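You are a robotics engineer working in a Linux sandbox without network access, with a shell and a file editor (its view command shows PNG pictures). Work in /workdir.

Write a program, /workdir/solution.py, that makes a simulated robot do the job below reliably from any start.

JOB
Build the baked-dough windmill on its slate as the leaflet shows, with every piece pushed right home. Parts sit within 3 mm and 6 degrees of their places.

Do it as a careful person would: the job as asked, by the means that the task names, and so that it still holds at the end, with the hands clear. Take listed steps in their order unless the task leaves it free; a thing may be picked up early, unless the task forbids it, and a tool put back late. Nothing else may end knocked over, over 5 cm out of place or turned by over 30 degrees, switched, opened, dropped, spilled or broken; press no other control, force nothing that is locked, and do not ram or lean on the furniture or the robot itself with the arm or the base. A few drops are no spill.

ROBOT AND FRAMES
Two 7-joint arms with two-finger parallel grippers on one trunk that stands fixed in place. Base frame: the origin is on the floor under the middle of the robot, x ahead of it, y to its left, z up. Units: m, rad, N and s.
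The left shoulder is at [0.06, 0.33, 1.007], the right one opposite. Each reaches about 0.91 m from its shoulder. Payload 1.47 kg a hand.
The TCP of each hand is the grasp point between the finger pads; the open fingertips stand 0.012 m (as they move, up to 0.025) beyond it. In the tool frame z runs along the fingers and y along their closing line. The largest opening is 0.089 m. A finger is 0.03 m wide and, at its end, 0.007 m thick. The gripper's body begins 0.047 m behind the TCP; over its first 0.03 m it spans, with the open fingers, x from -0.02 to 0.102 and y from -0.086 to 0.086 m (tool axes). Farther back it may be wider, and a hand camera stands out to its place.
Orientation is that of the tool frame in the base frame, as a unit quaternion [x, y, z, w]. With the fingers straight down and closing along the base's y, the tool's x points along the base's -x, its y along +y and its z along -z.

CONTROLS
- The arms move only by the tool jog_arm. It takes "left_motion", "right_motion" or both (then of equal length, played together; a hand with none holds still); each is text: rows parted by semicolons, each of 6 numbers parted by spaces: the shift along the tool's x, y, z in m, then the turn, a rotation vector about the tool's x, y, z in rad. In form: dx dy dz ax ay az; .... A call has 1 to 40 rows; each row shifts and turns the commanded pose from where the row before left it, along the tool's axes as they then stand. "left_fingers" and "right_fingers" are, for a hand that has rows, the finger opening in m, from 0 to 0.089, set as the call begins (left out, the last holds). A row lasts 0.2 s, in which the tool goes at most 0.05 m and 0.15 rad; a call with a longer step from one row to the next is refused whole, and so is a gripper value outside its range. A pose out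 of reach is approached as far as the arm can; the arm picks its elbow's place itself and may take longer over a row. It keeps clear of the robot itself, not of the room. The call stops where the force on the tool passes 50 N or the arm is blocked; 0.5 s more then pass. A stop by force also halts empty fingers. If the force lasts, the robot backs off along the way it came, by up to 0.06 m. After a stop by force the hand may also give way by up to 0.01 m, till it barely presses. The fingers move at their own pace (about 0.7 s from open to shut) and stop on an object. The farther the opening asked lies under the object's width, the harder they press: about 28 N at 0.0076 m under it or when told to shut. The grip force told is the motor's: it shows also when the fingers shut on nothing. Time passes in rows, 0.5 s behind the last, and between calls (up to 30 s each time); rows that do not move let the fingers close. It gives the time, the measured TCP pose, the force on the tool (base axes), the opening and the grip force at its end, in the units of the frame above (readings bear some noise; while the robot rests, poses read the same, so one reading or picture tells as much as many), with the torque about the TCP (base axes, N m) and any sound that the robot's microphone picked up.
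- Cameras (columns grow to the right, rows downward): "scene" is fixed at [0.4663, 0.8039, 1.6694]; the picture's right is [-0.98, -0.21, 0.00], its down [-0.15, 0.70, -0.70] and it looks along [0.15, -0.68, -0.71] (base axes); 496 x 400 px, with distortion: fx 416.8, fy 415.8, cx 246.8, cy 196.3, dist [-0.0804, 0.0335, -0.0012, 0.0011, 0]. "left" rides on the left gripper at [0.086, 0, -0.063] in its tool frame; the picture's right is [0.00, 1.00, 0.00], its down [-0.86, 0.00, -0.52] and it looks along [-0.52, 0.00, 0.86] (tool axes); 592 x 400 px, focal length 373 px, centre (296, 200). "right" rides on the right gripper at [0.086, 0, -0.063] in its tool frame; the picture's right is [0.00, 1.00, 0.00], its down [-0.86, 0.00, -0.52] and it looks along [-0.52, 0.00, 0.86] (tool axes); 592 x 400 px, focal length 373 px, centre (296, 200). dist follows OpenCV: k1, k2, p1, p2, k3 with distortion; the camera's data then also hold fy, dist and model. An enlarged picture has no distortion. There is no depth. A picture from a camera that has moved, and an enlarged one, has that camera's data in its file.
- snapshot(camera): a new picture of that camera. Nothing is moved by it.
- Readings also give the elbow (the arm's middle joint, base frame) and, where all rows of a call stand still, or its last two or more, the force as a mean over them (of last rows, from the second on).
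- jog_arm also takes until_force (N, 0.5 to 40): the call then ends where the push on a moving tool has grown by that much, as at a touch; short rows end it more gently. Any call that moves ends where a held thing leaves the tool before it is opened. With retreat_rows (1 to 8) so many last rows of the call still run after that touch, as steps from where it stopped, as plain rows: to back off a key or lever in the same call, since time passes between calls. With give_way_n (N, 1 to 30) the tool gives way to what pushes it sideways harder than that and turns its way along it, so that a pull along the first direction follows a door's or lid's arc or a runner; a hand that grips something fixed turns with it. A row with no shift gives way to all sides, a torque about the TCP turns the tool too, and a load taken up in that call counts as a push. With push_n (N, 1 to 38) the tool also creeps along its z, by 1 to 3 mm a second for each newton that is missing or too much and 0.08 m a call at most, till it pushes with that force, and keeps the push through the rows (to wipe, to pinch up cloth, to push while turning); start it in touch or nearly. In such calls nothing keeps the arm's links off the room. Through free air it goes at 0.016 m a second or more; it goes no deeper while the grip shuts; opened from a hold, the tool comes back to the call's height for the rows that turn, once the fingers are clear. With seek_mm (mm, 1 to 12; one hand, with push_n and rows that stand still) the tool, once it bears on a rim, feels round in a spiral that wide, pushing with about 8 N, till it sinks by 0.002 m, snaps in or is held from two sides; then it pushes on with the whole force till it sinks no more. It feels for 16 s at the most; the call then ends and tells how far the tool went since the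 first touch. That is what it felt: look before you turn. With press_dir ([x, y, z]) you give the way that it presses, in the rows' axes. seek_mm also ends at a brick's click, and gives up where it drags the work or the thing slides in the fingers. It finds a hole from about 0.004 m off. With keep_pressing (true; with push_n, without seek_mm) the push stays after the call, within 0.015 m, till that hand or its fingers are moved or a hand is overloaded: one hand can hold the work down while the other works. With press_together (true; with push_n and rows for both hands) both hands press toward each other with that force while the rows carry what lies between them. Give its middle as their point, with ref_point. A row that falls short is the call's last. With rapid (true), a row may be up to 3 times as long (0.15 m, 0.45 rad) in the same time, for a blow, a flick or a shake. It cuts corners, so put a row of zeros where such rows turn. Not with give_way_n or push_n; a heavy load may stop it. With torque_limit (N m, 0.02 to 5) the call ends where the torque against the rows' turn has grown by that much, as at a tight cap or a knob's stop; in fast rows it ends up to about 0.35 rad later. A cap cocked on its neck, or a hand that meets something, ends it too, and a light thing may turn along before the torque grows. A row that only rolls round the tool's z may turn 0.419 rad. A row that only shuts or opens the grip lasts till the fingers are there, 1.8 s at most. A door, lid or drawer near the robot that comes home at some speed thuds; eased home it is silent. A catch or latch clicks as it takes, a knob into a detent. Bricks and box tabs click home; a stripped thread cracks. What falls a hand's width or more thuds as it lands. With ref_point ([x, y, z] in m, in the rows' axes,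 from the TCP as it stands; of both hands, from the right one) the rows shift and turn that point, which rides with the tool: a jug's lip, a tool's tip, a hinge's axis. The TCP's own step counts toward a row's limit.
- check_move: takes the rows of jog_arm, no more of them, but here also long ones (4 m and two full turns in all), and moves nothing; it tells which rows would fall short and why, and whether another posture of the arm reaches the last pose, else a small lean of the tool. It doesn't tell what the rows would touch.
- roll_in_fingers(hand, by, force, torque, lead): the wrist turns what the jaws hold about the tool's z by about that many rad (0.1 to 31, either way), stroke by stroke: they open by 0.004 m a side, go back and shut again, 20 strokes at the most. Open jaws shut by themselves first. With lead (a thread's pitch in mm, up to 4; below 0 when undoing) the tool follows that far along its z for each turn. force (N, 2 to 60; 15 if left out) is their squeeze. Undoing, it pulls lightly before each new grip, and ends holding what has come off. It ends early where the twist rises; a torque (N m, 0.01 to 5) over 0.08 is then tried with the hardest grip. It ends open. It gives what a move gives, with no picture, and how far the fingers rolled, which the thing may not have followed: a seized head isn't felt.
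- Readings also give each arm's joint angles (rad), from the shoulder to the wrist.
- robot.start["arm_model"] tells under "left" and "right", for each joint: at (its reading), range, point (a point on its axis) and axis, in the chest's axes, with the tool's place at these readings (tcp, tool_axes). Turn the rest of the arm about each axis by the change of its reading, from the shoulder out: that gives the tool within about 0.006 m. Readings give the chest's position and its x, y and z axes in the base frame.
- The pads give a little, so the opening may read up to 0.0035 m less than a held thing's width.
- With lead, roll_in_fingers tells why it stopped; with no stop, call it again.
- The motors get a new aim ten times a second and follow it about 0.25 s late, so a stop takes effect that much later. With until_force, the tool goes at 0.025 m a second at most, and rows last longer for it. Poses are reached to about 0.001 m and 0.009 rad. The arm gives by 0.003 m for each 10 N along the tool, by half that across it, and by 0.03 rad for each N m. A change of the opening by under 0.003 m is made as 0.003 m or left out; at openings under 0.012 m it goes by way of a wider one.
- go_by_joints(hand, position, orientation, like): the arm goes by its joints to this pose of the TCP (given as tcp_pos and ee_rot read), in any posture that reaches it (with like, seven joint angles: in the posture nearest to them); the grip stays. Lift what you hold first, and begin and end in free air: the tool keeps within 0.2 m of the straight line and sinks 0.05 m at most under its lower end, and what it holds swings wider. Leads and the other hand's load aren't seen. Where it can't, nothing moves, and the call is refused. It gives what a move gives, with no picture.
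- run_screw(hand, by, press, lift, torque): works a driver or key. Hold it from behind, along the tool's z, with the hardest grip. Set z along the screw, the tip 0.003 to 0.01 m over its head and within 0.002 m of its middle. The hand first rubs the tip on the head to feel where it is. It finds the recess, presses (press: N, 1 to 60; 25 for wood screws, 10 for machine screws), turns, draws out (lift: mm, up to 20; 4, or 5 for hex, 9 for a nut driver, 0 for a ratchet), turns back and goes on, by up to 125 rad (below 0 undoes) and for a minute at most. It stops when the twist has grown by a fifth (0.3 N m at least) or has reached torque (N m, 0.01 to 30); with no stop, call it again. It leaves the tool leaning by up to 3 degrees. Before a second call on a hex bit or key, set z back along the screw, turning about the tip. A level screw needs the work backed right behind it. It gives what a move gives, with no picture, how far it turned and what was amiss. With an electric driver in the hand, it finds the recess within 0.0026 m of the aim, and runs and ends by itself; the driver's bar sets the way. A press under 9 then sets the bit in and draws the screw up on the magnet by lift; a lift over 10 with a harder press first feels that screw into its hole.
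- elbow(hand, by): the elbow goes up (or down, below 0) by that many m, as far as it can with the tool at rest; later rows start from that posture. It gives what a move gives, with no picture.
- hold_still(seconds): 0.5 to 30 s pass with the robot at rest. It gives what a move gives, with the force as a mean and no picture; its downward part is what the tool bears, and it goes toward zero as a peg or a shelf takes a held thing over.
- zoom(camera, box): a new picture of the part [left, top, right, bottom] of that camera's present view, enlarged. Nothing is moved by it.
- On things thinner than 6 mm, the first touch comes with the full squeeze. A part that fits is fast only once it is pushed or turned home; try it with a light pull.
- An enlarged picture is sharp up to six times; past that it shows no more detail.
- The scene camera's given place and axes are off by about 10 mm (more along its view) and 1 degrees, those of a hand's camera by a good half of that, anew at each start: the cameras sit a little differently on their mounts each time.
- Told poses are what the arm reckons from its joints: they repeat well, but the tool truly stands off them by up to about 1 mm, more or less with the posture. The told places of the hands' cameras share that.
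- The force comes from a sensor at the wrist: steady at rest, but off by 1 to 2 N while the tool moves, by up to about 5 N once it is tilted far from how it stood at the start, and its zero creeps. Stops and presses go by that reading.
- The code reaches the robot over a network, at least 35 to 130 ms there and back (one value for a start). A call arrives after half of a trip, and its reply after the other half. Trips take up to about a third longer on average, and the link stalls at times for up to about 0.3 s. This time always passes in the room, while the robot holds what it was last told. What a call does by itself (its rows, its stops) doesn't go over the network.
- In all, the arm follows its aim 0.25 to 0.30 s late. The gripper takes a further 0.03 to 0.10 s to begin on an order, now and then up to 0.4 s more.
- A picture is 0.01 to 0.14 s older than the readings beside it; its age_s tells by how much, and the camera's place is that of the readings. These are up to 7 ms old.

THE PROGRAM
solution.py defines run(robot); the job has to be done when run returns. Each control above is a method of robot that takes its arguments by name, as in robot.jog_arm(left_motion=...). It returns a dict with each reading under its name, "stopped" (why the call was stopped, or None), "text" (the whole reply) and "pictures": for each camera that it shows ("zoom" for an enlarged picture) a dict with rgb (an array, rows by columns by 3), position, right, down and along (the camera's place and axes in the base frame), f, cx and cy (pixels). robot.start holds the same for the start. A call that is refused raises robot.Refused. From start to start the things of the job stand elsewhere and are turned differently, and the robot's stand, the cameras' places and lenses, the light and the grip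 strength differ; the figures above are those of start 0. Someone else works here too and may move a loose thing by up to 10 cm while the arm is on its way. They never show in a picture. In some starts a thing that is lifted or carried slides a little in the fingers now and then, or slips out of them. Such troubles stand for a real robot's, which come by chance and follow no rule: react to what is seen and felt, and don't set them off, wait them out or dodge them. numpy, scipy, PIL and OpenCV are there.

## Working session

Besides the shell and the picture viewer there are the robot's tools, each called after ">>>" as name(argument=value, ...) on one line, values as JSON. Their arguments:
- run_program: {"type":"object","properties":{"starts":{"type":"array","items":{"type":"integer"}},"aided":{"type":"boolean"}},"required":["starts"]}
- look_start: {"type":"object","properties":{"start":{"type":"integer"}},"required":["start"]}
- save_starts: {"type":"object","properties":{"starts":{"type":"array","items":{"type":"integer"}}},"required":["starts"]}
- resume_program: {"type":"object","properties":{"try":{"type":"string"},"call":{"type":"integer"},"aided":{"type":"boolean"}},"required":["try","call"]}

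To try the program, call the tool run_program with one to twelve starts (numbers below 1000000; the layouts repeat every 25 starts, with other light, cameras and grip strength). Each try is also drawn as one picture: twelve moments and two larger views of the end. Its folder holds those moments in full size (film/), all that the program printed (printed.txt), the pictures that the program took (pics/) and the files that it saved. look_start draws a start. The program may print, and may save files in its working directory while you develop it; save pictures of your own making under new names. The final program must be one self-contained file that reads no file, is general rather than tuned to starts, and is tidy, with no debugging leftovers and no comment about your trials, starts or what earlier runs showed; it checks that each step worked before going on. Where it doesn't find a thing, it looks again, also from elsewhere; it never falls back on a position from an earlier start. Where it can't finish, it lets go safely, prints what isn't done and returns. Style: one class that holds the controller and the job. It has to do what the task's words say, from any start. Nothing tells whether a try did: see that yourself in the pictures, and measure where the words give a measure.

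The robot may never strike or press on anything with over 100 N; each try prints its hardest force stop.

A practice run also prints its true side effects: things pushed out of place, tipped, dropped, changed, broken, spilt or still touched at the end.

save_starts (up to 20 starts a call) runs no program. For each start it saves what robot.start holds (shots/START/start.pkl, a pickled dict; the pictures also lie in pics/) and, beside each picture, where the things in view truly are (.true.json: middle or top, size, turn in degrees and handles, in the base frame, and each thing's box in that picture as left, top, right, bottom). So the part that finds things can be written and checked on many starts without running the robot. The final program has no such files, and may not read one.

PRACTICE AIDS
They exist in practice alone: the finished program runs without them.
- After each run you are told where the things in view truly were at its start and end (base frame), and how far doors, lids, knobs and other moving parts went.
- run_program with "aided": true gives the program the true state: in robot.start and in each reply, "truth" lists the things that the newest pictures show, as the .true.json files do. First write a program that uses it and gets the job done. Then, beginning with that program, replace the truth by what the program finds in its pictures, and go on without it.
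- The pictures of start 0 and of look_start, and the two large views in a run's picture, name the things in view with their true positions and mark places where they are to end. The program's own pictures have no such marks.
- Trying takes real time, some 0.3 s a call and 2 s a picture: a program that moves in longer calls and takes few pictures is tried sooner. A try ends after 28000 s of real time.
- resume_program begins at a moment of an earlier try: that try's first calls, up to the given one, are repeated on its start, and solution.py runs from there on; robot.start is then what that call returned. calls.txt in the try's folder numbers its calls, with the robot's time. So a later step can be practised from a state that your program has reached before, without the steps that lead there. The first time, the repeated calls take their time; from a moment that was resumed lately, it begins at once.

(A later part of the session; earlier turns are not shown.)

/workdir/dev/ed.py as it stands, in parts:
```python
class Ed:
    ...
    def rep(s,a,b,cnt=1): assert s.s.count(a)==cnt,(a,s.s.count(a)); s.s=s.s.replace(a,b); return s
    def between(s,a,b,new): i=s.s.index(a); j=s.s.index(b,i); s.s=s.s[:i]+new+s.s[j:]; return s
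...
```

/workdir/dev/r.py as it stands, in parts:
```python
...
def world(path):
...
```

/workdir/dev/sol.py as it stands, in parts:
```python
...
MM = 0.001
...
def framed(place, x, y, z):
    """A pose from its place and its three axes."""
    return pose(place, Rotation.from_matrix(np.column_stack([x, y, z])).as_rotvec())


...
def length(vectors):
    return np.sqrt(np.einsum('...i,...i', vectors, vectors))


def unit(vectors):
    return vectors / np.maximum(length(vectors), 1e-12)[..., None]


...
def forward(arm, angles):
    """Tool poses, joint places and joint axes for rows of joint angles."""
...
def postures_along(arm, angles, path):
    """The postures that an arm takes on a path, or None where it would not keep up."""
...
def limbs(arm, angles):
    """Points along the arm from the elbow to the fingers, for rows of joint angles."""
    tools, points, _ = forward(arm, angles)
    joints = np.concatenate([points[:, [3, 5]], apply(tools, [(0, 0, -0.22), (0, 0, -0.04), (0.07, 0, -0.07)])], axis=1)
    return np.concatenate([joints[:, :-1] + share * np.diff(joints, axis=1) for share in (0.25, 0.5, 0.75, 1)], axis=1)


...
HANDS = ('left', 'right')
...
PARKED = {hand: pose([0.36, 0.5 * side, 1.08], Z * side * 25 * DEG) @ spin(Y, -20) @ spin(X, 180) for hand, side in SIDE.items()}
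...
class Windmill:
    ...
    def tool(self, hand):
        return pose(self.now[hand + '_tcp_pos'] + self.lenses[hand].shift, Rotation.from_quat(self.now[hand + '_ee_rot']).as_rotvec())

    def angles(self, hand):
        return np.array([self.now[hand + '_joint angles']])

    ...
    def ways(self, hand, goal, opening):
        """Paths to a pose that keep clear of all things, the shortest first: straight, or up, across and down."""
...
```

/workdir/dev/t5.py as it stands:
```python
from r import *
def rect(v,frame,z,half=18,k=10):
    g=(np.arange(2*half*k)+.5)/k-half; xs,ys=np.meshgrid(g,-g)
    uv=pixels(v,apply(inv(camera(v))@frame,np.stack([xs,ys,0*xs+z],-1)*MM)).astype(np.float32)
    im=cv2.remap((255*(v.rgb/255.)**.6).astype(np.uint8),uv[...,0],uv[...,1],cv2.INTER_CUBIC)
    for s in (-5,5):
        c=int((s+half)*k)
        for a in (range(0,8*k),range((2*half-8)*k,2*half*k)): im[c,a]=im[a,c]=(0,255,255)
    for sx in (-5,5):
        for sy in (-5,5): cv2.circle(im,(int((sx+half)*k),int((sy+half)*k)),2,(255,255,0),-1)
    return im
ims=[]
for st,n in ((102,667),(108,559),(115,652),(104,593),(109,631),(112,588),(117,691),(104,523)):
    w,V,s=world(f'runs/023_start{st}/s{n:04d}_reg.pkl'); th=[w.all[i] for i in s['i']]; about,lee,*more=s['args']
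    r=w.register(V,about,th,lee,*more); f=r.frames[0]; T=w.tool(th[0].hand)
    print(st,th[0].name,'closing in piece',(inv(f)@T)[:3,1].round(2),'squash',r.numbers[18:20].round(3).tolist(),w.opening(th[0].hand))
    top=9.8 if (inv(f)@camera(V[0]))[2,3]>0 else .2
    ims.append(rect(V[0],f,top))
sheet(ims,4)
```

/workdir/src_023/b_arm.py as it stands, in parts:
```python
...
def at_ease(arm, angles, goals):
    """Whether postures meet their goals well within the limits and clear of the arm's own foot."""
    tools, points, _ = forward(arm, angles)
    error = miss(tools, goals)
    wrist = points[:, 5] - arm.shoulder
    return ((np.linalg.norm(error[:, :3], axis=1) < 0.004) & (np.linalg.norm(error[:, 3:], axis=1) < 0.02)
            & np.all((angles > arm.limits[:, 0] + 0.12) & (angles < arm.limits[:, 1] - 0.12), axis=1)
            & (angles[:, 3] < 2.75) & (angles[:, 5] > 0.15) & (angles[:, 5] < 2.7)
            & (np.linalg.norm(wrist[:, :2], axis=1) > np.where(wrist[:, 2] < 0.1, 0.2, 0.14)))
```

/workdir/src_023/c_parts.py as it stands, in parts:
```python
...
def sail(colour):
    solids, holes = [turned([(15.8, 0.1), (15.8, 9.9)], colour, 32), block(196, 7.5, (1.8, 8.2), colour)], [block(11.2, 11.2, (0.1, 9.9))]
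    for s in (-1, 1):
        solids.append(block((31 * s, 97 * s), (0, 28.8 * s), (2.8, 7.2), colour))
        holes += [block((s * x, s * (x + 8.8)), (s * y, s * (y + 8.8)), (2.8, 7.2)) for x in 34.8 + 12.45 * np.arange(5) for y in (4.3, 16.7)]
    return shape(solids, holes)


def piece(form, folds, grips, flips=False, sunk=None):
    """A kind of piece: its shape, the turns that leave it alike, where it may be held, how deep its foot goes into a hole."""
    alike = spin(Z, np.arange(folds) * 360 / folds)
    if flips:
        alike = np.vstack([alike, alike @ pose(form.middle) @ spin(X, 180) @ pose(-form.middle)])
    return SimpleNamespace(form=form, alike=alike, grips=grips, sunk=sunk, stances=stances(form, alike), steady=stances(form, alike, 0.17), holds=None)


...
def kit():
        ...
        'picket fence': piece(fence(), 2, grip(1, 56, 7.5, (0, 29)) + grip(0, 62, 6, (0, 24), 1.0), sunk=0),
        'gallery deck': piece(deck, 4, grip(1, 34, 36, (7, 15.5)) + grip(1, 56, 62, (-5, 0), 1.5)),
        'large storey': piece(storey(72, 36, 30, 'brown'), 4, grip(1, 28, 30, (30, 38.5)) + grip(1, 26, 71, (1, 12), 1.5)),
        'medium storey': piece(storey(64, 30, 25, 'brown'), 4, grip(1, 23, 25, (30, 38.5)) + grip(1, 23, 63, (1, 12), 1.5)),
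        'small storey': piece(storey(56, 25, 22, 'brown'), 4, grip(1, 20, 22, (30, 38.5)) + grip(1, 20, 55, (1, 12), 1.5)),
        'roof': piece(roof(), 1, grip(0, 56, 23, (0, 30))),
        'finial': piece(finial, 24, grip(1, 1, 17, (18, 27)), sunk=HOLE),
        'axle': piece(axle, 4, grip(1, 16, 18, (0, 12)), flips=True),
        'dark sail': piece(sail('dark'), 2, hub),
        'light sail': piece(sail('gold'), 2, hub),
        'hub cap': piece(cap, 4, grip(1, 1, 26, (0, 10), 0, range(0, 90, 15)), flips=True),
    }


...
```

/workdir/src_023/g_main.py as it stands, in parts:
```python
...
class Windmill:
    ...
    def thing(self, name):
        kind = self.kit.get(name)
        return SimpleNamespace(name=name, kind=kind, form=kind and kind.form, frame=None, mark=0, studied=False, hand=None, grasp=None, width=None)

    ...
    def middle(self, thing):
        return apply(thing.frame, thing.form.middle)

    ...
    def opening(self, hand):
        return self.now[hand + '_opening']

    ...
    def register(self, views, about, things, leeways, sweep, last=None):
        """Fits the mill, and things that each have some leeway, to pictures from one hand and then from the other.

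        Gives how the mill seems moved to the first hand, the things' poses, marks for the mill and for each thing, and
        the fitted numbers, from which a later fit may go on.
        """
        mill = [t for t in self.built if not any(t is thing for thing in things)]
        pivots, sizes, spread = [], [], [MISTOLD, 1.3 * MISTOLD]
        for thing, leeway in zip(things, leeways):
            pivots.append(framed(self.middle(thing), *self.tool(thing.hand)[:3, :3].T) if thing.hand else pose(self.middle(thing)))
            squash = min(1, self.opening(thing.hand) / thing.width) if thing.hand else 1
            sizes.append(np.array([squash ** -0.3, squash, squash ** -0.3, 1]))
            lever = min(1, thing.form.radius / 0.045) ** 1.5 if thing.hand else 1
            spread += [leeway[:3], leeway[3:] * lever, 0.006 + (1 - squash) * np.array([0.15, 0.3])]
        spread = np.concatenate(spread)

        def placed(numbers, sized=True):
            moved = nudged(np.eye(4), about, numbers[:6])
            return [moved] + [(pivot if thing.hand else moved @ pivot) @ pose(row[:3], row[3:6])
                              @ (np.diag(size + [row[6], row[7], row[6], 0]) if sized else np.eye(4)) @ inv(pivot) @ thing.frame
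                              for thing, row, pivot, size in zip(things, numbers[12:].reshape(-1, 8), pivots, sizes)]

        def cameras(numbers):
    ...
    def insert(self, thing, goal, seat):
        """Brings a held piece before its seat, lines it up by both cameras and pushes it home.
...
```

```bash
cd /workdir && awk '/MOUNT hub cap/,0' runs/023_start109/log.txt | grep -v "reg[0-9]" | cut -c1-260 | head -90
```

```text
 615  1370s  ==== MOUNT hub cap real 2879
 615  1370s   route hub cap left final 3.22 w 26 z src [-0.0, 0.0, -1.0] dst [1.0, -0.0, -0.0] [3.8s]
 619  1394s    spot hub cap 0.62 moved [0.6 0.4]  [0.0s]
 621  1398s    free  [406.1  74.9 779.6] F [0.1, 0.3, -0.1] M [-0.03, 0.04, 0.0]
 624  1403s   picked None o 0.0253 F 9.0 [0.4s]
 626  1417s    watch ['left', 'right'] [-0.3  0.7 -0.6] [0.7s]
 628  1417s    short [ 2.8 -0.3 42.9] [-0.5 -0.3 -0.3] [5.3 5.4 7.1] home [579.3  70.6 944.5] [1.8s]
 631  1420s    short [-0.5  0.1 28.2] [-0.3  0.2  0.3] [5.2 5.5 7.2] home [579.5  70.5 944.4] [0.3s]
 633  1424s     felt [-0.2, 0.3, 0.1] [522.1  70.9 943.6]
 634  1426s     free  [532.7  69.6 942.7] F [-1.7, 0.4, 0.2] M [0.01, 0.05, -0.08]
 635  1428s     felt [-1.4, 0.5, 0.0] [532.9  69.5 943.7]
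 637  1428s     short [ 0.1  0.1 18.9] [ 0.2  0.2 -0.1] [5.  5.2 7.2] home [580.7  69.9 944.7] [0.3s]
 637  1428s    slide_in False
 640  1430s    short [-0.   0.5 32.1] [ 0.2  0.4 -0.2] [5.3 5.4 7.3] home [579.8  70.4 944.5] [1.9s]
 642  1435s     felt [-0.5, 0.4, -0.1] [522.7  70.1 943.7]
 643  1437s     free  [533.   70.2 942. ] F [-1.5, 0.5, 0.5] M [0.0, 0.05, -0.11]
 644  1438s     felt [-1.2, 0.6, 0.5] [533.1  70.3 943. ]
 646  1438s     short [-0.3  0.5 18.5] [ 0.2 -0.2  0. ] [5.  5.1 7. ] home [580.4  69.9 943.6] [0.3s]
 646  1438s    slide_in False
 649  1441s    short [ 0.6 -0.3 32.3] [ 0.3 -0.2 -0.2] [5.3 5.3 7.4] home [580.3  70.6 944.7] [1.9s]
 651  1446s     felt [-0.5, 0.5, 0.2] [524.1  70.5 942.9]
 652  1448s     free  [533.1  70.1 943.2] F [-1.3, 0.4, 0.0] M [0.0, 0.06, -0.07]
 653  1449s     felt [-1.1, 0.3, 0.0] [533.2  70.1 944.3]
 655  1449s     short [ 0.2  0.2 19. ] [ 0.3 -0.2 -0.1] [4.6 5.2 7.1] home [581.   70.1 944.9] [0.3s]
 655  1449s    slide_in False
 658  1452s    short [ 0.2  1.1 31.1] [ 0.2 -0.4 -0.2] [5.3 5.5 7.1] home [580.3  70.1 944.3] [2.7s]
 661  1456s    short [-0.6 -0.1 28. ] [-0.2  0.1  0.2] [5.3 5.5 7.3] home [580.3  70.2 944.4] [0.3s]
 663  1459s     felt [-0.5, 0.3, 0.2] [523.5  70.5 943.3]
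 664  1461s     free  [533.9  70.2 942.5] F [-2.1, 0.2, 0.7] M [0.0, 0.07, -0.06]
 665  1463s     felt [-2.1, 0.3, 0.7] [534.   70.3 943.5]
 667  1463s     short [-0.1 -0.1 18.6] [ 0.1 -0.2  0.2] [5.1 5.2 7.3] home [581.3  70.2 944.4] [0.3s]
 667  1463s    slide_in False
 670  1465s    short [-0.  -0.2 32.3] [0.2 0.3 0. ] [5.2 5.3 7.4] home [580.6  70.8 944.1] [1.1s]
 673  1468s    short [ 0.2  0.7 28.7] [0.1 0.4 0.1] [5.3 5.4 7.1] home [580.6  70.7 944.3] [0.3s]
 675  1471s     felt [0.0, 1.1, -0.1] [524.2  71.1 943.7]
 676  1473s     free  [534.9  71.2 943.6] F [-1.5, 0.6, 0.6] M [0.01, 0.11, -0.13]
 677  1474s     felt [-1.3, 0.8, 0.6] [534.5  71.1 944.6]
 679  1474s     short [-0.1  0.3 18.2] [-0.5 -0.3 -0.1] [4.4 4.9 7.3] home [581.7  70.6 944.8] [0.3s]
 679  1474s    slide_in False
 682  1477s    short [ 0.2  0.7 32.3] [-0.5 -0.2 -0.1] [5.4 5.3 7.5] home [581.8  71.2 944.5] [1.9s]
 685  1480s    short [-0.1 -0.2 28.3] [ 0.2 -0.1  0.1] [5.3 5.4 7.2] home [581.8  71.2 944.7] [0.3s]
 687  1484s     felt [-0.2, 0.6, 0.3] [524.5  71.6 942.3]
 688  1486s     free  [535.4  71.2 942.8] F [-1.8, 0.3, 0.9] M [0.0, 0.09, -0.07]
 689  1487s     felt [-1.8, 0.5, 0.7] [535.4  71.2 943.7]
 691  1487s     short [-0.  -0.  18.6] [-0.5  0.2 -0.1] [4.8 5.2 7.2] home [583.   71.2 944.4] [0.3s]
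 691  1487s    slide_in False
 692  1490s   !! insert the hub cap does not go in
 692  1490s   put_away hub cap
 696  1506s     STOP  [449.6   0.7 779.9] F [0.1, 0.7, 0.4] M [-0.07, 0.04, -0.01]
 696  1506s     let go hub cap [0.1, 0.7, 0.4] by force [449.3   1.  756.9]
 698  1509s   route hub cap left final 3.47 w 26 z src [-0.0, 0.0, -1.0] dst [1.0, -0.0, -0.0] [5.6s]
 701  1527s    spot hub cap 0.65 moved [0.6 0.9]  [0.0s]
 703  1532s    free  [439.9   6.6 780.2] F [-0.1, 0.5, 0.0] M [-0.06, 0.01, -0.01]
 706  1536s   picked None o 0.0253 F 8.2 [1.0s]
 708  1550s    watch ['left', 'right'] [-0.2  0.8 -0.5] [0.7s]
 710  1550s    short [ 3.  -1.1 47.1] [-0.7  0.3 -0.1] [5.3 5.3 7.1] home [582.9  71.4 944.6] [1.7s]
 713  1553s    short [-0.3 -0.1 27. ] [-0.2 -0.   0.1] [5.1 5.4 7.8] home [582.8  71.3 944.8] [0.3s]
 715  1556s     felt [-0.2, 0.4, 0.2] [525.8  77.2 953.5]
 716  1558s     free  [535.3  77.4 953.6] F [-1.3, 0.4, -0.2] M [0.01, 0.05, -0.07]
 717  1560s     felt [-1.1, 0.5, -0.1] [535.3  77.4 954.6]
 719  1560s     short [ 0.2 -0.1 19.1] [-0.1 -0.2  0.2] [4.7 5.3 7.9] home [583.9  71.4 945.4] [0.3s]
 719  1560s    slide_in False
 722  1562s    short [ 0.4  1.4 32.1] [-0.   0.2  0.1] [5.1 5.4 7.5] home [583.2  71.4 944.6] [1.8s]
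 725  1566s    short [-0.7 -0.3 28. ] [-0.1  0.2  0.1] [5.1 5.4 7.8] home [583.4  71.5 944.7] [0.3s]
 727  1569s     felt [-0.4, 0.6, -0.1] [525.3  77.  953.2]
 728  1571s     free  [537.1  78.  952.4] F [-1.2, 0.2, 0.6] M [0.01, 0.09, -0.1]
 729  1573s     felt [-1.0, 0.4, 0.4] [537.1  78.  953.4]
 731  1573s     short [ 0.  -0.4 17.9] [ 0.3 -0.4 -0. ] [4.5 5.4 6.5] home [584.5  71.7 944.9] [0.3s]
 732  1575s     free  [543.2  77.4 953.5] F [-1.8, 0.7, 1.0] M [0.0, 0.12, -0.17]
 733  1577s     felt [-1.8, 0.9, 0.9] [543.1  77.4 954.4]
 735  1577s     short NONE
 735  1577s    slide_in False
 738  1580s    short NONE
 738  1580s   !! insert the hub cap or its seat does not look as it should
 738  1580s   check_base
 745  1612s   base 0.69 [610.6  69.9 774. ] 0.1 err [ 0.6 -0.1  0. ] y-90.1/-90 t0.0/0 [2.0s]
 745  1612s   put_away hub cap
 749  1629s     STOP  [440.5   6.9 780.5] F [0.1, 0.3, 0.4] M [-0.02, 0.04, 0.0]
 749  1629s     let go hub cap [0.1, 0.3, 0.4] by force [450.    1.3 756.9]
 751  1632s   route hub cap left final 3.46 w 26 z src [-0.0, 0.0, -1.0] dst [1.0, -0.0, -0.0] [5.6s]
 754  1650s    spot hub cap 0.64 moved [0.7 0.6]  [0.0s]
 756  1654s    free  [440.9   7.  779.2] F [-0.2, 0.5, 0.1] M [-0.06, 0.02, 0.0]
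 759  1659s   picked None o 0.0253 F 8.2 [0.8s]
 761  1672s    watch ['left', 'right'] [-0.3  0.7 -0.6] [0.7s]
 763  1672s    short [-1.4  4.7 44.3] [-0.3  0.5  0.1] [4.3 5.1 5.2] home [580.6  67.9 938.6] [1.8s]
 766  1676s    short [-0.7  0.5 26.5] [-0.1  0.1 -0.3] [4.  4.7 3.9] home [579.4  67.8 938.8] [2.2s]
 768  1681s     felt [-0.4, 0.2, 0.0] [522.4  73.4 948.2]
 769  1683s     free  [533.1  74.2 946.9] F [-0.2, 0.4, 0.2] M [0.02, 0.09, -0.06]
 770  1684s     felt [-0.2, 0.5, 0.2] [533.1  74.2 947.8]
 772  1684s     short [-0.4  0.2 16.1] [0.2 0.  0.2] [4.1 4.8 3.2] home [577.8  67.9 938.8] [0.3s]
```

```bash
cd /workdir && cat > dev/u1.py <<'E'
from r import *
np.set_printoptions(precision=3,suppress=True,linewidth=200)
w,V,s=world('runs/023_start107/s0271_end.pkl')
for h in HANDS:
    t,p,a=forward(w.arms[h],w.angles(h)); print(h,w.angles(h),'\n',p[0],w.tool(h)[:3,3],w.tool(h)[:3,2],w.tool(h)[:3,0])
L=limbs(w.arms['left'],w.angles('left'))[0]; R=limbs(w.arms['right'],w.angles('right'))[0]
d=length(L[:,None]-R); print(d.min(),L[np.unravel_index(d.argmin(),d.shape)[0]],R[np.unravel_index(d.argmin(),d.shape)[1]])
for path in islice(w.ways('right',PARKED['right'],None),4):
    P=postures_along(w.arms['right'],w.angles('right'),path); print(path[:3,:3,3],P is not None and length(limbs(w.arms['right'],P)[:,:,None]-L).min(axis=(1,2))[:6])
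E
python dev/u1.py
```

```text
left [[-0.492 -0.757 -0.03   2.464  0.003  1.082 -0.079]] 
 [[ 0.06   0.33   1.007]
 [ 0.06   0.33   1.007]
 [-0.118  0.235  1.22 ]
 [-0.085  0.254  1.256]
 [ 0.22   0.427  1.286]
 [ 0.22   0.427  1.286]
 [ 0.312  0.477  1.221]] [0.359 0.499 1.08 ] [ 0.311  0.15  -0.938] [0.85  0.398 0.346]
right [[ 1.218  0.862  0.176  1.443 -1.098  1.494  2.375]] 
 [[ 0.06  -0.33   1.007]
 [ 0.06  -0.33   1.007]
 [ 0.137 -0.121  1.198]
 [ 0.14  -0.086  1.158]
 [ 0.19   0.218  0.99 ]
 [ 0.19   0.218  0.99 ]
 [ 0.265  0.235  0.894]] [0.378 0.169 0.819] [ 0.747 -0.432 -0.504] [ 0.437 -0.253  0.863]
0.3246408504353807 [0.346 0.494 1.118] [0.213 0.266 0.93 ]
[[0.378 0.169 0.849]
 [0.378 0.169 0.879]
 [0.378 0.169 0.879]] [0.307 0.284 0.284 0.287 0.292 0.309]
[[0.378 0.169 0.849]
 [0.378 0.169 0.879]
 [0.378 0.169 0.879]] [0.307 0.284 0.284 0.286 0.29  0.307]
[[0.378 0.169 0.853]
 [0.378 0.169 0.886]
 [0.378 0.169 0.919]] [0.304 0.279 0.255 0.255 0.272 0.286]
[[0.378 0.169 0.849]
 [0.378 0.169 0.879]
 [0.378 0.169 0.879]] [0.307 0.284 0.284 0.289 0.286 0.288]
```

View /workdir/runs/023_start107/film.png

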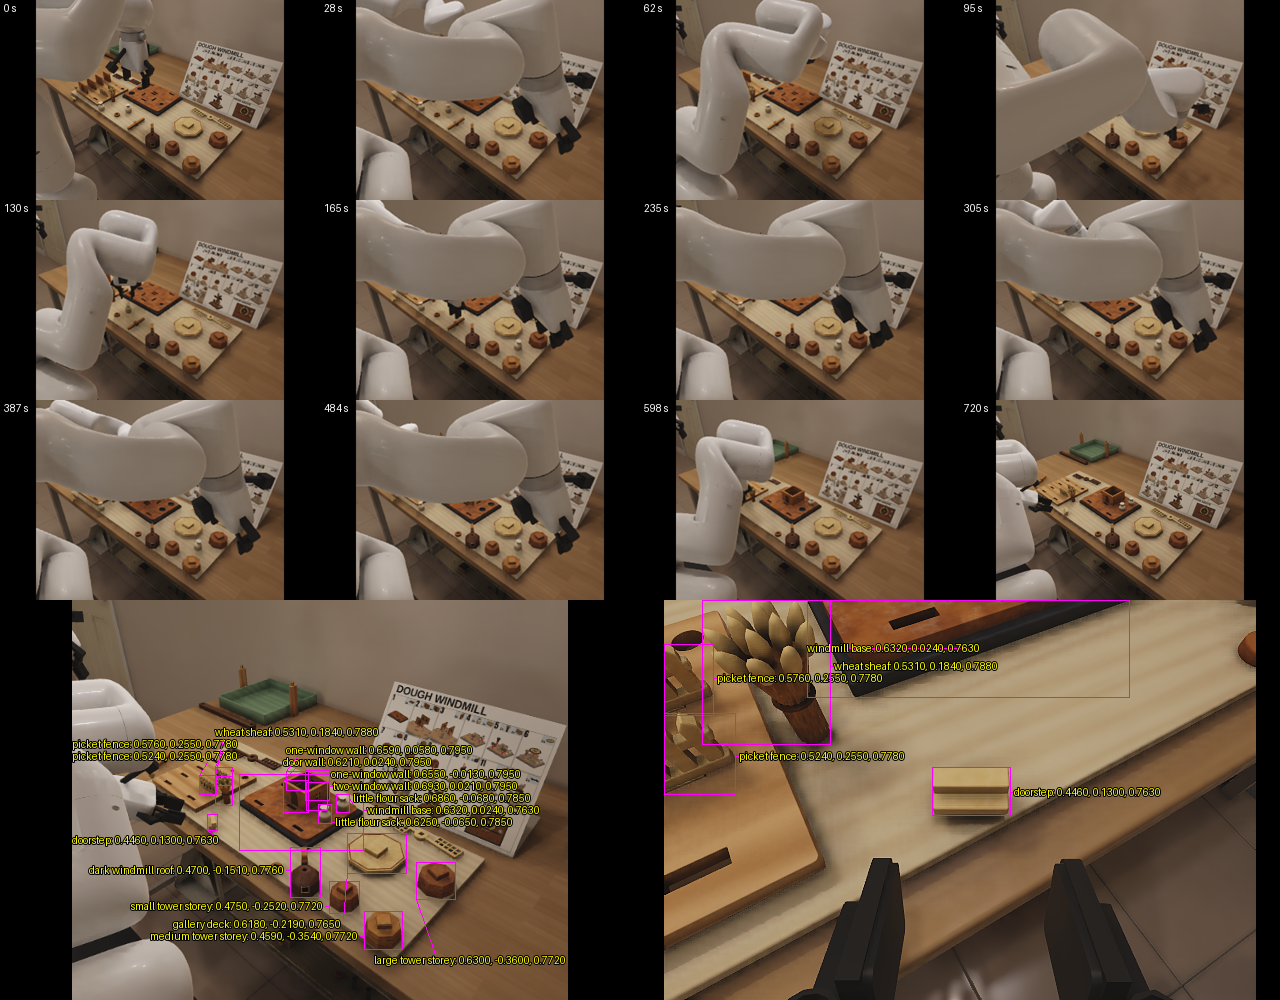

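```bash
cd /workdir && awk '/MOUNT hub cap/,0' runs/023_start109/log.txt | grep -v "reg[0-9]" | cut -c1-220 | sed -n 91,130p; echo ------; awk '/MOUNT hub cap/,0' runs/023_start117/log.txt | grep -v "reg[0-9]" | cut -c1-200 | tail -42
```

```text
 773  1687s     free  [540.7  73.5 946.8] F [-1.1, 0.3, 0.1] M [0.02, 0.09, -0.07]
 774  1688s     felt [-1.4, 0.4, -0.1] [540.7  73.5 947.9]
 776  1688s     short [ 0.5 -0.1  9.1] [ 0.2 -0.   0.1] [3.6 5.1 4. ] home [578.4  68.  939. ] [0.3s]
 777  1691s     free  [548.5  73.9 947.6] F [-1.6, -0.1, 0.1] M [0.02, 0.09, 0.0]
 778  1692s     felt [-1.4, 0.1, -0.1] [548.4  73.8 948.6]
 780  1692s     short NONE
 780  1692s    slide_in False
 783  1696s    short [ 3.3 -5.  44.9] [-0.2 -0.4 -0.1] [5.1 5.4 7.4] home [592.7  71.5 944.7] [1.9s]
 786  1699s    short [-0.3 -0.9 28.1] [-0.4 -0.3 -0.1] [5.1 5.6 7.2] home [592.5  71.7 944.8] [0.3s]
 789  1701s    short [ 0.5  0.6 28. ] [0.2 0.2 0.1] [5.2 5.3 7.4] home [592.4  71.7 944.7] [0.3s]
 791  1704s     felt [0.1, 0.5, -0.1] [535.7  76.8 954. ]
 792  1706s     free  [545.9  77.6 952.5] F [-1.7, 0.2, 0.6] M [0.01, 0.07, -0.09]
 793  1708s     felt [-1.2, 0.2, 0.3] [546.   77.6 953.5]
 795  1708s     short [-0.3 -0.7 18. ] [-0.2 -0.3  0.2] [4.7 5.4 7.4] home [592.6  71.5 945.1] [0.3s]
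 795  1708s    slide_in False
 798  1710s    short [-0.1  0.1 24.5] [-0.2  0.1  0. ] [5.2 5.5 7.7] home [585.5  72.1 944.3] [1.9s]
 801  1713s    short [ 1.2  0.  28.5] [-0.2  0.1  0.1] [5.2 5.2 7.9] home [585.9  72.1 944.1] [0.3s]
 803  1716s     felt [-0.4, 0.2, -0.1] [529.6  77.5 953.2]
 804  1719s     free  [539.6  77.5 952.6] F [-0.8, 0.8, 0.2] M [0.03, 0.13, -0.11]
 805  1720s     felt [-0.9, 0.7, 0.1] [539.5  77.5 953.5]
 807  1720s     short [ 0.3 -0.2 18.5] [ 0.2  0.1 -0.1] [4.3 5.3 7.9] home [586.7  71.9 944.7] [0.3s]
 808  1722s     free  [547.   77.5 951.7] F [-1.1, 0.3, 1.1] M [0.01, 0.1, -0.09]
 809  1724s     felt [-0.7, 0.2, 0.8] [547.3  76.9 953.1]
 810  1726s     free  [554.2  77.8 951.9] F [-1.7, -0.3, 1.3] M [-0.01, 0.08, -0.04]
 811  1727s     felt [-1.4, -0.2, 1.0] [554.4  77.8 952.9]
 813  1727s     short NONE
 813  1727s    slide_in False
 816  1731s    short NONE
 816  1731s   !! insert the hub cap or its seat does not look as it should
 816  1731s   check_base
 818  1746s    TEXT ['heard: thud, thud, thud']
 823  1763s   base 0.67 [610.7  69.8 774. ] 0.1 err [ 0.7 -0.2  0. ] y-90.1/-90 t0.0/0 [2.0s]
 823  1763s   put_away hub cap
 827  1779s     STOP  [440.3   7.3 779.5] F [-0.6, 0.8, 0.4] M [-0.09, -0.05, 0.0]
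 827  1779s     let go hub cap [-0.6, 0.8, 0.4] by force [449.9   1.9 757.1]
 829  1783s   route hub cap left final 3.46 w 26 z src [-0.0, 0.0, -1.0] dst [1.0, -0.0, -0.0] [5.4s]
 832  1799s    spot hub cap 0.68 moved [0.4 1.2]  [0.0s]
 834  1804s    free  [440.7   8.1 779.5] F [-0.5, 0.1, 0.0] M [0.01, -0.03, 0.0]
 837  1809s   picked None o 0.0253 F 8.2 [0.5s]
 839  1821s    watch ['left', 'right'] [-0.1  0.9 -0.5] [0.7s]
------
 837  1916s     short NONE
 837  1916s    slide_in False
 838  1919s   !! insert the hub cap does not go in
 838  1919s   put_away hub cap
 842  1936s     STOP  [513.8   2.5 782.4] F [-0.6, -0.3, -0.5] M [0.04, -0.09, 0.01]
 842  1936s     let go hub cap [-0.6, -0.3, -0.5] by force [510.4   0.4 758.2]
 844  1939s   route hub cap right final 3.01 w 26 z src [0.0, -0.0, -1.0] dst [1.0, 0.05, -0.0] [3.4s]
 847  1955s    spot hub cap 0.6 moved [1.1 0.4]  [0.0s]
 849  1960s    free  [512.1   1.4 781.4] F [-0.4, -0.3, -0.4] M [0.04, -0.07, 0.01]
 852  1965s   picked None o 0.0255 F 12.5 [0.5s]
 854  1979s    watch ['right', 'left'] [-0.2 -0.8 -0.5] [0.6s]
 856  1979s    short NONE
 856  1979s   !! insert the hub cap or its seat does not look as it should
 856  1979s   check_base
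 863  2004s   base 0.61 [675.9 -74.4 773.8] -3.2 err [-0.1 -0.4 -0.2] y-86.8/-87 t0.0/0 [1.4s]
 863  2004s   put_away hub cap
 868  2025s     STOP  [ 521.  -128.1  781.6] F [-0.3, -0.5, 0.0] M [0.07, -0.07, 0.01]
 868  2025s     let go hub cap [-0.3, -0.5, 0.0] by force [ 519.5 -129.4  756.4]
 870  2029s   route hub cap right final 3.04 w 26 z src [0.0, 0.0, -1.0] dst [1.0, 0.06, -0.0] [5.0s]
 872  2042s    spot hub cap 0.61 moved [0.8 0.1]  [0.0s]
 874  2047s    free  [ 522.3 -128.6  780.1] F [-0.6, -0.5, -0.5] M [0.07, -0.09, 0.01]
 877  2052s   picked None o 0.0252 F 12.1 [0.4s]
 880  2070s    watch ['right', 'left'] [-0.3 -0.8 -0.4] [0.6s]
 882  2070s    short [-2.8  1.8 56.3] [-4.4 -2.  -0.7] [4.9 5.4 6.2] home [647.9 -78.3 942.9] [1.6s]
 885  2074s    short [-0.4 -0.2 28.1] [ 0.  -0.1  0. ] [4.2 4.9 6.7] home [648.5 -78.4 943.3] [0.3s]
 887  2077s     felt [0.9, -1.4, 0.0] [600.9 -82.8 940.1]
 888  2079s     free  [614.1 -80.7 941.3] F [0.8, -1.6, -0.4] M [-0.03, -0.02, 0.27]
 889  2081s     felt [0.9, -1.5, -0.2] [612.6 -81.7 941.6]
 891  2081s     short [-0.   0.  17.2] [ 0.1 -0.2 -0. ] [3.5 4.5 5.8] home [648.8 -78.4 944.1] [0.3s]
 892  2083s     free  [620.4 -80.3 940.8] F [-0.2, -1.7, 0.5] M [-0.02, 0.03, 0.27]
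 893  2084s     felt [0.2, -1.6, 0.6] [619.  -81.2 940.9]
 895  2084s     short NONE
 895  2084s    slide_in False
 898  2087s    short [ 0.7  0.5 10.4] [ 0.1  0.1 -1.4] [3.2 4.4 6.2] home [627.1 -79.1 943.2] [1.9s]
 901  2091s    short NONE
 901  2091s   !! insert the hub cap or its seat does not look as it should
 901  2091s  !! mount mounting the hub cap did not work
 902  2099s  abandon hub cap
 907  2123s   STOP  [501.9   6.2 844.6] F [-0.1, -0.5, 0.0] M [0.06, -0.03, 0.03]
 907  2123s   let go hub cap [-0.1, -0.5, 0.0] by force [507.2   1.9 821.8]
 908  2124s    TEXT ['heard: thud, thud']
 910  2131s  END 19 real 4437
```

```bash
cd /workdir && for s in 102 108 115; do echo "--- $s"; awk '/MOUNT axle/,0' runs/023_start$s/log.txt | grep -v "reg[0-9]" | grep -v "free\|watch\|spot\|route" | cut -c1-150 ; done | head -120
```

```text
--- 102
 540  1244s  ==== MOUNT axle real 2715
 548  1266s   picked None o 0.0171 F 10.4 [0.3s]
 553  1282s    short [-1.5 -1.9 59.4] [0.3 0.1 0.4] [7.  7.4 7. ] home [595.4  18.7 944.8] [0.8s]
 556  1284s    short [ 0.1  0.2 47.7] [-0.2  0.1  0. ] [7.1 7.4 7.1] home [595.4  18.7 945. ] [0.2s]
 558  1288s     felt [0.8, -0.9, -0.4] [539.   43.1 945.2]
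 560  1291s     felt [0.9, -1.0, -0.5] [549.   43.2 945.2]
 562  1291s     short [-0.2  0.3 37.9] [ 0.5  0.1 -0.2] [6.8 7.5 7.1] home [595.7  18.7 944.9] [0.2s]
 564  1295s     felt [0.8, -1.0, -0.4] [557.7  43.  945.2]
 566  1299s     felt [0.7, -0.9, -0.4] [566.5  42.3 945.1]
 568  1303s     felt [0.6, -1.1, -0.6] [575.7  43.2 945.3]
 570  1306s     felt [0.7, -0.8, -0.7] [584.2  43.1 945. ]
 571  1308s    slide_in True
 571  1308s    let go axle [0.6, -0.8, -0.4] None [602.   18.3 945.2]
 577  1312s    VERIFIED axle  local [ -0.3  -8.6 169. ]
 577  1312s  ==== MOUNT dark sail real 2873
 586  1346s   picked None o 0.0308 F 6.9 [0.4s]
 590  1361s    short [-0.3 -1.4 60.4] [-0.5  0.3  0. ] [6.8 4.7 8. ] home [596.4  19.8 944.7] [1.6s]
 593  1364s    short [-0.5  0.1 48. ] [ 0.   0.4 -0.1] [7.  4.9 8.2] home [596.7  19.1 944.6] [0.3s]
 595  1368s     felt [0.0, -0.3, -0.9] [519.9  19.3 944.6]
 597  1372s     felt [0.2, -0.4, -0.6] [530.5  19.2 943.5]
 599  1372s     short [-0.1 -0.3 37.7] [ 0.  -0.1 -0.1] [7.  4.9 8.2] home [596.8  19.2 944.9] [0.3s]
 601  1376s     felt [0.2, -0.5, -0.8] [539.6  19.4 944. ]
 603  1379s     felt [0.3, -0.6, -0.8] [548.5  18.1 944.4]
 605  1383s     felt [0.3, -0.2, -0.8] [556.7  19.2 944.7]
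 607  1386s     felt [0.4, -0.9, -0.8] [566.2  18.4 944.4]
 608  1388s    slide_in True
 608  1388s    let go dark sail [0.1, -0.7, -0.9] None [591.7  19.5 944.5]
 614  1392s    VERIFIED dark sail  local [ -0.8 -19.4 169. ]
 614  1392s  ==== MOUNT light sail real 3091
 623  1422s   picked None o 0.0308 F 6.2 [0.3s]
 627  1436s    short [-2.1  0.2 51.3] [ 0.2 -0.3  0.1] [5.4 5.  7.9] home [587.4  19.6 943.8] [1.7s]
 630  1440s    short [ 0.8 -0.  38.2] [-0.3 -0.4  0.1] [5.3 4.9 7.8] home [588.   19.6 944. ] [0.3s]
 632  1443s     felt [-1.4, -3.0, -1.5] [520.9  20.8 943. ]
 634  1447s     felt [-1.4, -2.9, -1.4] [531.8  19.8 943.5]
 636  1447s     short [ 0.2 -0.4 26.9] [-0.4  0.1 -0.1] [5.1 4.9 7.7] home [587.4  19.5 943.7] [0.3s]
 638  1451s     felt [-1.0, -3.0, -1.4] [540.3  20.5 944. ]
 640  1455s     felt [-1.3, -2.9, -1.2] [548.4  19.9 943.7]
 642  1458s     felt [-1.3, -2.9, -1.3] [557.5  20.4 943.7]
 643  1460s    slide_in True
 643  1460s    let go light sail [-2.0, -2.6, -0.9] None [583.1  19.  943.9]
 649  1464s    VERIFIED light sail  local [ -0.2 -29.5 169. ]
 649  1464s  ==== MOUNT hub cap real 3291
 659  1496s   picked None o 0.0255 F 10.3 [0.4s]
 664  1513s    short [-1.9  0.3 41.8] [-0.5  0.8  0.6] [5.9 5.5 6.7] home [567.5  19.5 943.9] [1.7s]
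 667  1517s    short [-0.2  0.2 27.7] [-0.2  0.  -0. ] [5.6 5.4 7.7] home [567.6  19.6 943.8] [0.3s]
 669  1520s     felt [0.9, -0.6, -0.6] [520.8  19.9 943.2]
 671  1524s     felt [0.5, -0.6, -0.5] [531.   19.3 943.1]
 673  1524s     short [ 0.3  0.6 17.2] [-0.2 -0.2 -0.1] [5.1 4.7 7.5] home [567.5  19.4 943.3] [0.3s]
 675  1528s     felt [0.4, -0.4, -0.6] [538.4  20.  943.3]
 677  1528s     short [0.5 0.7 9.3] [-0.2  0.2 -0.1] [5.2 5.5 6.7] home [567.2  20.4 943.3] [0.3s]
 679  1532s     felt [0.5, -0.5, -0.5] [546.   19.7 943.4]
 680  1533s    slide_in True
 680  1533s    let go hub cap [0.3, -0.5, -0.6] None [573.2  20.3 945. ]
 686  1537s    VERIFIED hub cap  local [ -0.4 -38.8 169. ]
 690  1556s  END 19 real 3550
--- 108
 425   988s  ==== MOUNT axle real 1908
 435  1020s   picked None o 0.0172 F 10.3 [0.3s]
 439  1030s    short [-0.5 -1.4 61.2] [-0.  -0.2  0.8] [6.7 7.2 6.9] home [547.4  71.3 944.6] [0.8s]
 442  1033s    short [-0.1  0.  47.8] [ 0.1  0.1 -0. ] [6.8 7.5 6.3] home [547.5  71.  944.2] [0.2s]
 444  1036s     felt [-0.1, 0.6, -0.3] [483.4  70.5 967.8]
 446  1039s     felt [-0.3, 0.8, -0.3] [493.5  69.9 968.5]
 448  1039s     short [ 1.1  0.8 37.8] [ 0.   0.1 -0. ] [6.9 7.6 7.1] home [547.7  71.4 944.3] [0.2s]
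 450  1043s     felt [-0.1, 1.0, -0.6] [502.9  70.9 967.8]
 452  1047s     felt [-0.2, 0.8, 0.1] [510.4  70.8 967.8]
 454  1050s     felt [-0.5, 0.7, -0.3] [520.6  70.6 968.1]
 456  1054s     felt [-0.6, 0.3, 0.0] [529.4  70.4 967.5]
 458  1054s     short [0.3 0.2 1.8] [ 0.4 -0.3 -0.2] [6.8 6.2 7. ] home [547.6  70.9 944.1] [0.3s]
 459  1056s    slide_in True
 459  1056s    let go axle [0.0, 1.0, -0.2] None [553.8  71.  944.6]
 465  1059s    VERIFIED axle  local [ -0.4  -8.  169. ]
 465  1059s  ==== MOUNT dark sail real 2078
 474  1087s   picked None o 0.0307 F 7.1 [0.2s]
 479  1106s    short [-2.4  0.1 62.8] [-0.5 -0.5  0.2] [7.2 5.3 8.5] home [547.7  69.7 944. ] [0.8s]
 482  1108s    short [-0.5  0.6 48.2] [-0.  -0.1  0. ] [6.9 5.4 8.5] home [547.6  70.  944.1] [0.2s]
 484  1111s     felt [1.1, -2.0, 1.7] [468.8  73.8 944.1]
 486  1115s     felt [0.7, -2.3, 1.5] [478.   74.1 943.9]
 488  1115s     short [ 0.3 -0.  38.5] [-0.   0.4 -0. ] [6.8 5.2 8.4] home [547.6  70.  944.3] [0.3s]
 490  1119s     felt [0.7, -2.2, 1.6] [488.5  74.5 943.5]
 492  1122s     felt [0.9, -2.1, 1.4] [496.1  74.2 944.4]
 494  1126s     felt [0.8, -1.7, 1.2] [504.9  74.6 944.5]
 496  1129s     felt [0.8, -1.9, 1.4] [514.6  74.2 944.8]
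 497  1131s    slide_in True
 497  1131s    let go dark sail [0.2, -2.2, 2.1] None [542.7  69.2 944.3]
 503  1134s    VERIFIED dark sail  local [ -0.  -18.8 169. ]
 503  1134s  ==== MOUNT light sail real 2247
 512  1163s   picked None o 0.0304 F 8.0 [0.3s]
 517  1178s    short [-1.   1.5 51.6] [-0.8  0.4 -0.7] [5.8 5.2 8.4] home [537.5  70.9 944.8] [1.6s]
 520  1182s    short [ 0.5 -0.4 38. ] [ 0.1 -0.2  0.2] [5.6 5.3 8.5] home [537.5  70.6 944.5] [0.3s]
 522  1185s     felt [-0.1, 1.3, -0.5] [471.2  70.3 943.6]
 524  1189s     felt [-0.4, 1.1, -0.5] [481.   71.2 944. ]
 526  1189s     short [ 0.7 -0.1 28.4] [ 0.1  0.  -0. ] [5.3 5.1 8.4] home [537.9  71.4 944.5] [0.3s]
 528  1192s     felt [-0.3, 1.3, -0.2] [490.   69.5 943.3]
 530  1196s     felt [-0.4, 1.2, 0.1] [498.9  70.6 943.3]
 532  1199s     felt [-0.4, 1.5, -0.6] [506.1  70.  944.1]
 533  1201s    slide_in True
 533  1201s    let go light sail [-0.8, 0.6, -0.3] None [532.8  71.3 944.6]
 539  1205s    VERIFIED light sail  local [ -0.3 -29.  169. ]
 539  1205s  ==== MOUNT hub cap real 2459
 549  1240s   picked None o 0.0255 F 11.6 [0.8s]
 553  1254s    short [-1.3 -0.7 42.4] [-0.3  0.2  0.1] [5.5 5.8 7.3] home [517.9  70.3 943.8] [1.7s]
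 556  1257s    short [-0.2 -0.6 27.8] [ 0.2 -0.4 -0.1] [5.4 5.7 7.9] home [518.1  70.  944.1] [0.3s]
 559  1258s    short [ 0.   0.8 27.7] [-0.2  0.1  0.2] [5.3 5.8 7.5] home [517.9  70.3 944.1] [0.3s]
 561  1261s     felt [1.1, -1.2, 0.5] [470.4  70.3 944.5]
 563  1265s     felt [1.1, -1.4, 0.5] [479.8  70.1 944.1]
 565  1265s     short [ 0.1  0.2 18.7] [ 0.1  0.  -0.2] [5.  5.3 7.8] home [518.5  70.1 944.1] [0.3s]
 567  1269s     felt [1.0, -1.2, 0.1] [489.   70.5 944.5]
 569  1272s     felt [1.2, -1.0, 0.3] [495.5  70.5 944.8]
 570  1274s    slide_in True
 570  1274s    let go hub cap [1.2, -1.1, 0.5] None [523.3  69.4 944.9]
 576  1278s    VERIFIED hub cap  local [  0.2 -38.2 169. ]
 580  1297s  END 20 real 2673
--- 115
 529  1240s  ==== MOUNT axle real 2596
 537  1263s   picked None o 0.0172 F 9.8 [0.3s]
 542  1280s    short [ 1.1 -3.2 59. ] [ 0.4 -0.3 -0.3] [7.3 7.2 7.5] home [644.8 -79.4 945.1] [1.3s]
 545  1282s    short [-0.1  0.4 47.8] [0.1 0.2 0.1] [7.2 7.1 7.5] home [644.9 -79.1 945.2] [0.2s]
 547  1286s     felt [0.0, -0.7, -0.1] [588.4 -99.7 945.8]
 549  1289s     felt [0.1, -1.0, 0.0] [598.6 -99.5 945.6]
```

```bash
cd /workdir && cat dev/ed.py dev/g1.py
python - <<'E'
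import sys; sys.path.insert(0,'dev')
from ed import Ed
with Ed('src/b_arm.py') as e:
    e.rep('''and clear of the arm's own foot."""''','''and clear of both arms' feet."""''')
    e.rep('''    wrist = points[:, 5] - arm.shoulder
''','''    wrist, across = points[:, 5] - arm.shoulder, points[:, 5:] - arm.shoulder * [1, -1, 1]
''')
    e.rep('''> np.where(wrist[:, 2] < 0.1, 0.2, 0.14)))''','''> np.where(wrist[:, 2] < 0.1, 0.2, 0.14)) & (length(across[..., :2]).min(axis=1) > 0.235))''')
with Ed('src/c_parts.py') as e:
    e.rep('''def piece(form, folds, grips, flips=False, sunk=None):
    """A kind of piece: its shape, the turns that leave it alike, where it may be held, how deep its foot goes into a hole."""''','''def piece(form, folds, grips, flips=False, sunk=None, wheel=False):
    """A kind of piece: its shape, the turns that leave it alike, where it may be held, how deep its foot goes into a hole.

    A wheel is held by its round rim, which does not set the turn of its square hole.
    """''')
    e.rep("sunk=sunk, stances","sunk=sunk, wheel=wheel, stances")
    e.rep("piece(sail('dark'), 2, hub)","piece(sail('dark'), 2, hub, wheel=True)")
    e.rep("piece(sail('gold'), 2, hub)","piece(sail('gold'), 2, hub, wheel=True)")
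    e.rep("range(0, 90, 15)), flips=True)","range(0, 90, 15)), flips=True, wheel=True)")
with Ed('src/g_main.py') as e:
    e.between('''            pivots.append(framed(''','''        spread = np.concatenate(spread)''','''            axes, squash, turns = np.eye(3), 1, leeway[3:]
            if thing.hand:
                axes, squash = self.tool(thing.hand)[:3, :3].T, min(1, self.opening(thing.hand) / thing.width)
                turns = turns * min(1, thing.form.radius / 0.045) ** 1.5
            if thing.kind.wheel:
                axis = thing.frame[:3, 2]
                across = unit(np.cross(axes[1] if thing.hand else Z, axis))
                axes, turns = (across, np.cross(axis, across), axis), [*turns[:2], 2.5 * MM / thing.form.radius]
            pivots.append(framed(self.middle(thing), *axes))
            sizes.append(np.array([squash ** -0.3, squash, squash ** -0.3, 1]))
            spread += [leeway[:3], turns, 0.006 + (1 - squash) * np.array([0.15, 0.3])]
''')
E
sed -n '/def register/,/def placed/p' src/g_main.py; ./build.sh; python dev/t5.py
```

```text
class Ed:
    def __init__(s,p): s.p=p; s.s=open(p).read()
    def rep(s,a,b,cnt=1): assert s.s.count(a)==cnt,(a,s.s.count(a)); s.s=s.s.replace(a,b); return s
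    def between(s,a,b,new): i=s.s.index(a); j=s.s.index(b,i); s.s=s.s[:i]+new+s.s[j:]; return s
    def __enter__(s): return s
    def __exit__(s,t,*a):
        if t is None: open(s.p,'w').write(s.s)
# overlay of register results: g1.py run/sNNNN_reg.pkl ... [-2 second views only] [-r raw]
from r import *
CAP=[]
H=open('dev/hooks.py').read(); SPY=SimpleNamespace(truth=[]); LOG=print
exec(H[H.index('def vs_truth'):H.index('def wrap(')]); exec(H[H.index('def a_reg'):H.index("wrap('register'")])
_ag=sol.agreement
def ag(seen,frames): CAP.extend(zip(seen,frames)); return _ag(seen,frames)
sol.agreement=ag
def overlay(v,scale=1.6,raw=False):
    im=cv2.resize((255*(v.rgb/255.)**.75).astype(np.uint8),None,fx=scale,fy=scale,interpolation=cv2.INTER_CUBIC)
    for k,(s,f) in enumerate([c for c in CAP if c[0].view is v and len(c[0].points) and not raw]):
        uv,n=projected(v,apply(f,s.points),s.along@f[:3,:3].T); off,cl=nearest_edges(v,uv,n,1.5); good=cl*np.exp(-(off/1.3)**2)>.3
        for u,g in zip(uv,good): cv2.circle(im,tuple(np.round(((u+.5)*scale-.5)*16).astype(int)),14,(0,255,255) if g else (255,0,255),-1,cv2.LINE_AA,4)
    return im
if __name__=='__main__':
    ims=[]
    for p in [a for a in sys.argv[1:] if a[0]!='-']:
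        w,V,s=world(p); th=[w.all[i] for i in s['i']]; CAP.clear()
        about,lee,*more=s['args'] if 'args' in s else (w.middle(th[-1]),[IN_HAND if th[-1].hand else LOOSE])
        if 'args' not in s: th=th[-1:]
        SPY.truth=s['truth']; more=more or [8]; a_reg(w,w.register(V,about,th,lee,*more),0,0,V,about,th,lee,*more)
        ims+=[overlay(v,raw='-r' in sys.argv) for v in V['-2' in sys.argv:]]
    sheet(ims,2)
    def register(self, views, about, things, leeways, sweep, last=None):
        """Fits the mill, and things that each have some leeway, to pictures from one hand and then from the other.

        Gives how the mill seems moved to the first hand, the things' poses, marks for the mill and for each thing, and
        the fitted numbers, from which a later fit may go on.
        """
        mill = [t for t in self.built if not any(t is thing for thing in things)]
        pivots, sizes, spread = [], [], [MISTOLD, 1.3 * MISTOLD]
        for thing, leeway in zip(things, leeways):
            axes, squash, turns = np.eye(3), 1, leeway[3:]
            if thing.hand:
                axes, squash = self.tool(thing.hand)[:3, :3].T, min(1, self.opening(thing.hand) / thing.width)
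                turns = turns * min(1, thing.form.radius / 0.045) ** 1.5
            if thing.kind.wheel:
                axis = thing.frame[:3, 2]
                across = unit(np.cross(axes[1] if thing.hand else Z, axis))
                axes, turns = (across, np.cross(axis, across), axis), [*turns[:2], 2.5 * MM / thing.form.radius]
            pivots.append(framed(self.middle(thing), *axes))
            sizes.append(np.array([squash ** -0.3, squash, squash ** -0.3, 1]))
            spread += [leeway[:3], turns, 0.006 + (1 - squash) * np.array([0.15, 0.3])]
        spread = np.concatenate(spread)

        def placed(numbers, sized=True):
102 hub cap closing in piece [-0.3  1.   0. ] squash [-0.027, -0.035] 0.0255
108 hub cap closing in piece [-0.7  0.7 -0. ] squash [-0.022, -0.037] 0.0255
115 hub cap closing in piece [-0.5  0.9  0. ] squash [-0.014, -0.032] 0.0252
104 hub cap closing in piece [-0.2  1.   0. ] squash [-0.038, -0.036] 0.0252
109 hub cap closing in piece [-0.6  0.8  0. ] squash [-0.03, -0.033] 0.0253
112 hub cap closing in piece [-0. -1.  0.] squash [-0.019, -0.031] 0.0256
117 hub cap closing in piece [-0.5  0.9 -0. ] squash [-0.019, -0.033] 0.0255
104 dark sail closing in piece [ 0.7 -0.7 -0. ] squash [-0.015, -0.005] 0.0304
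```

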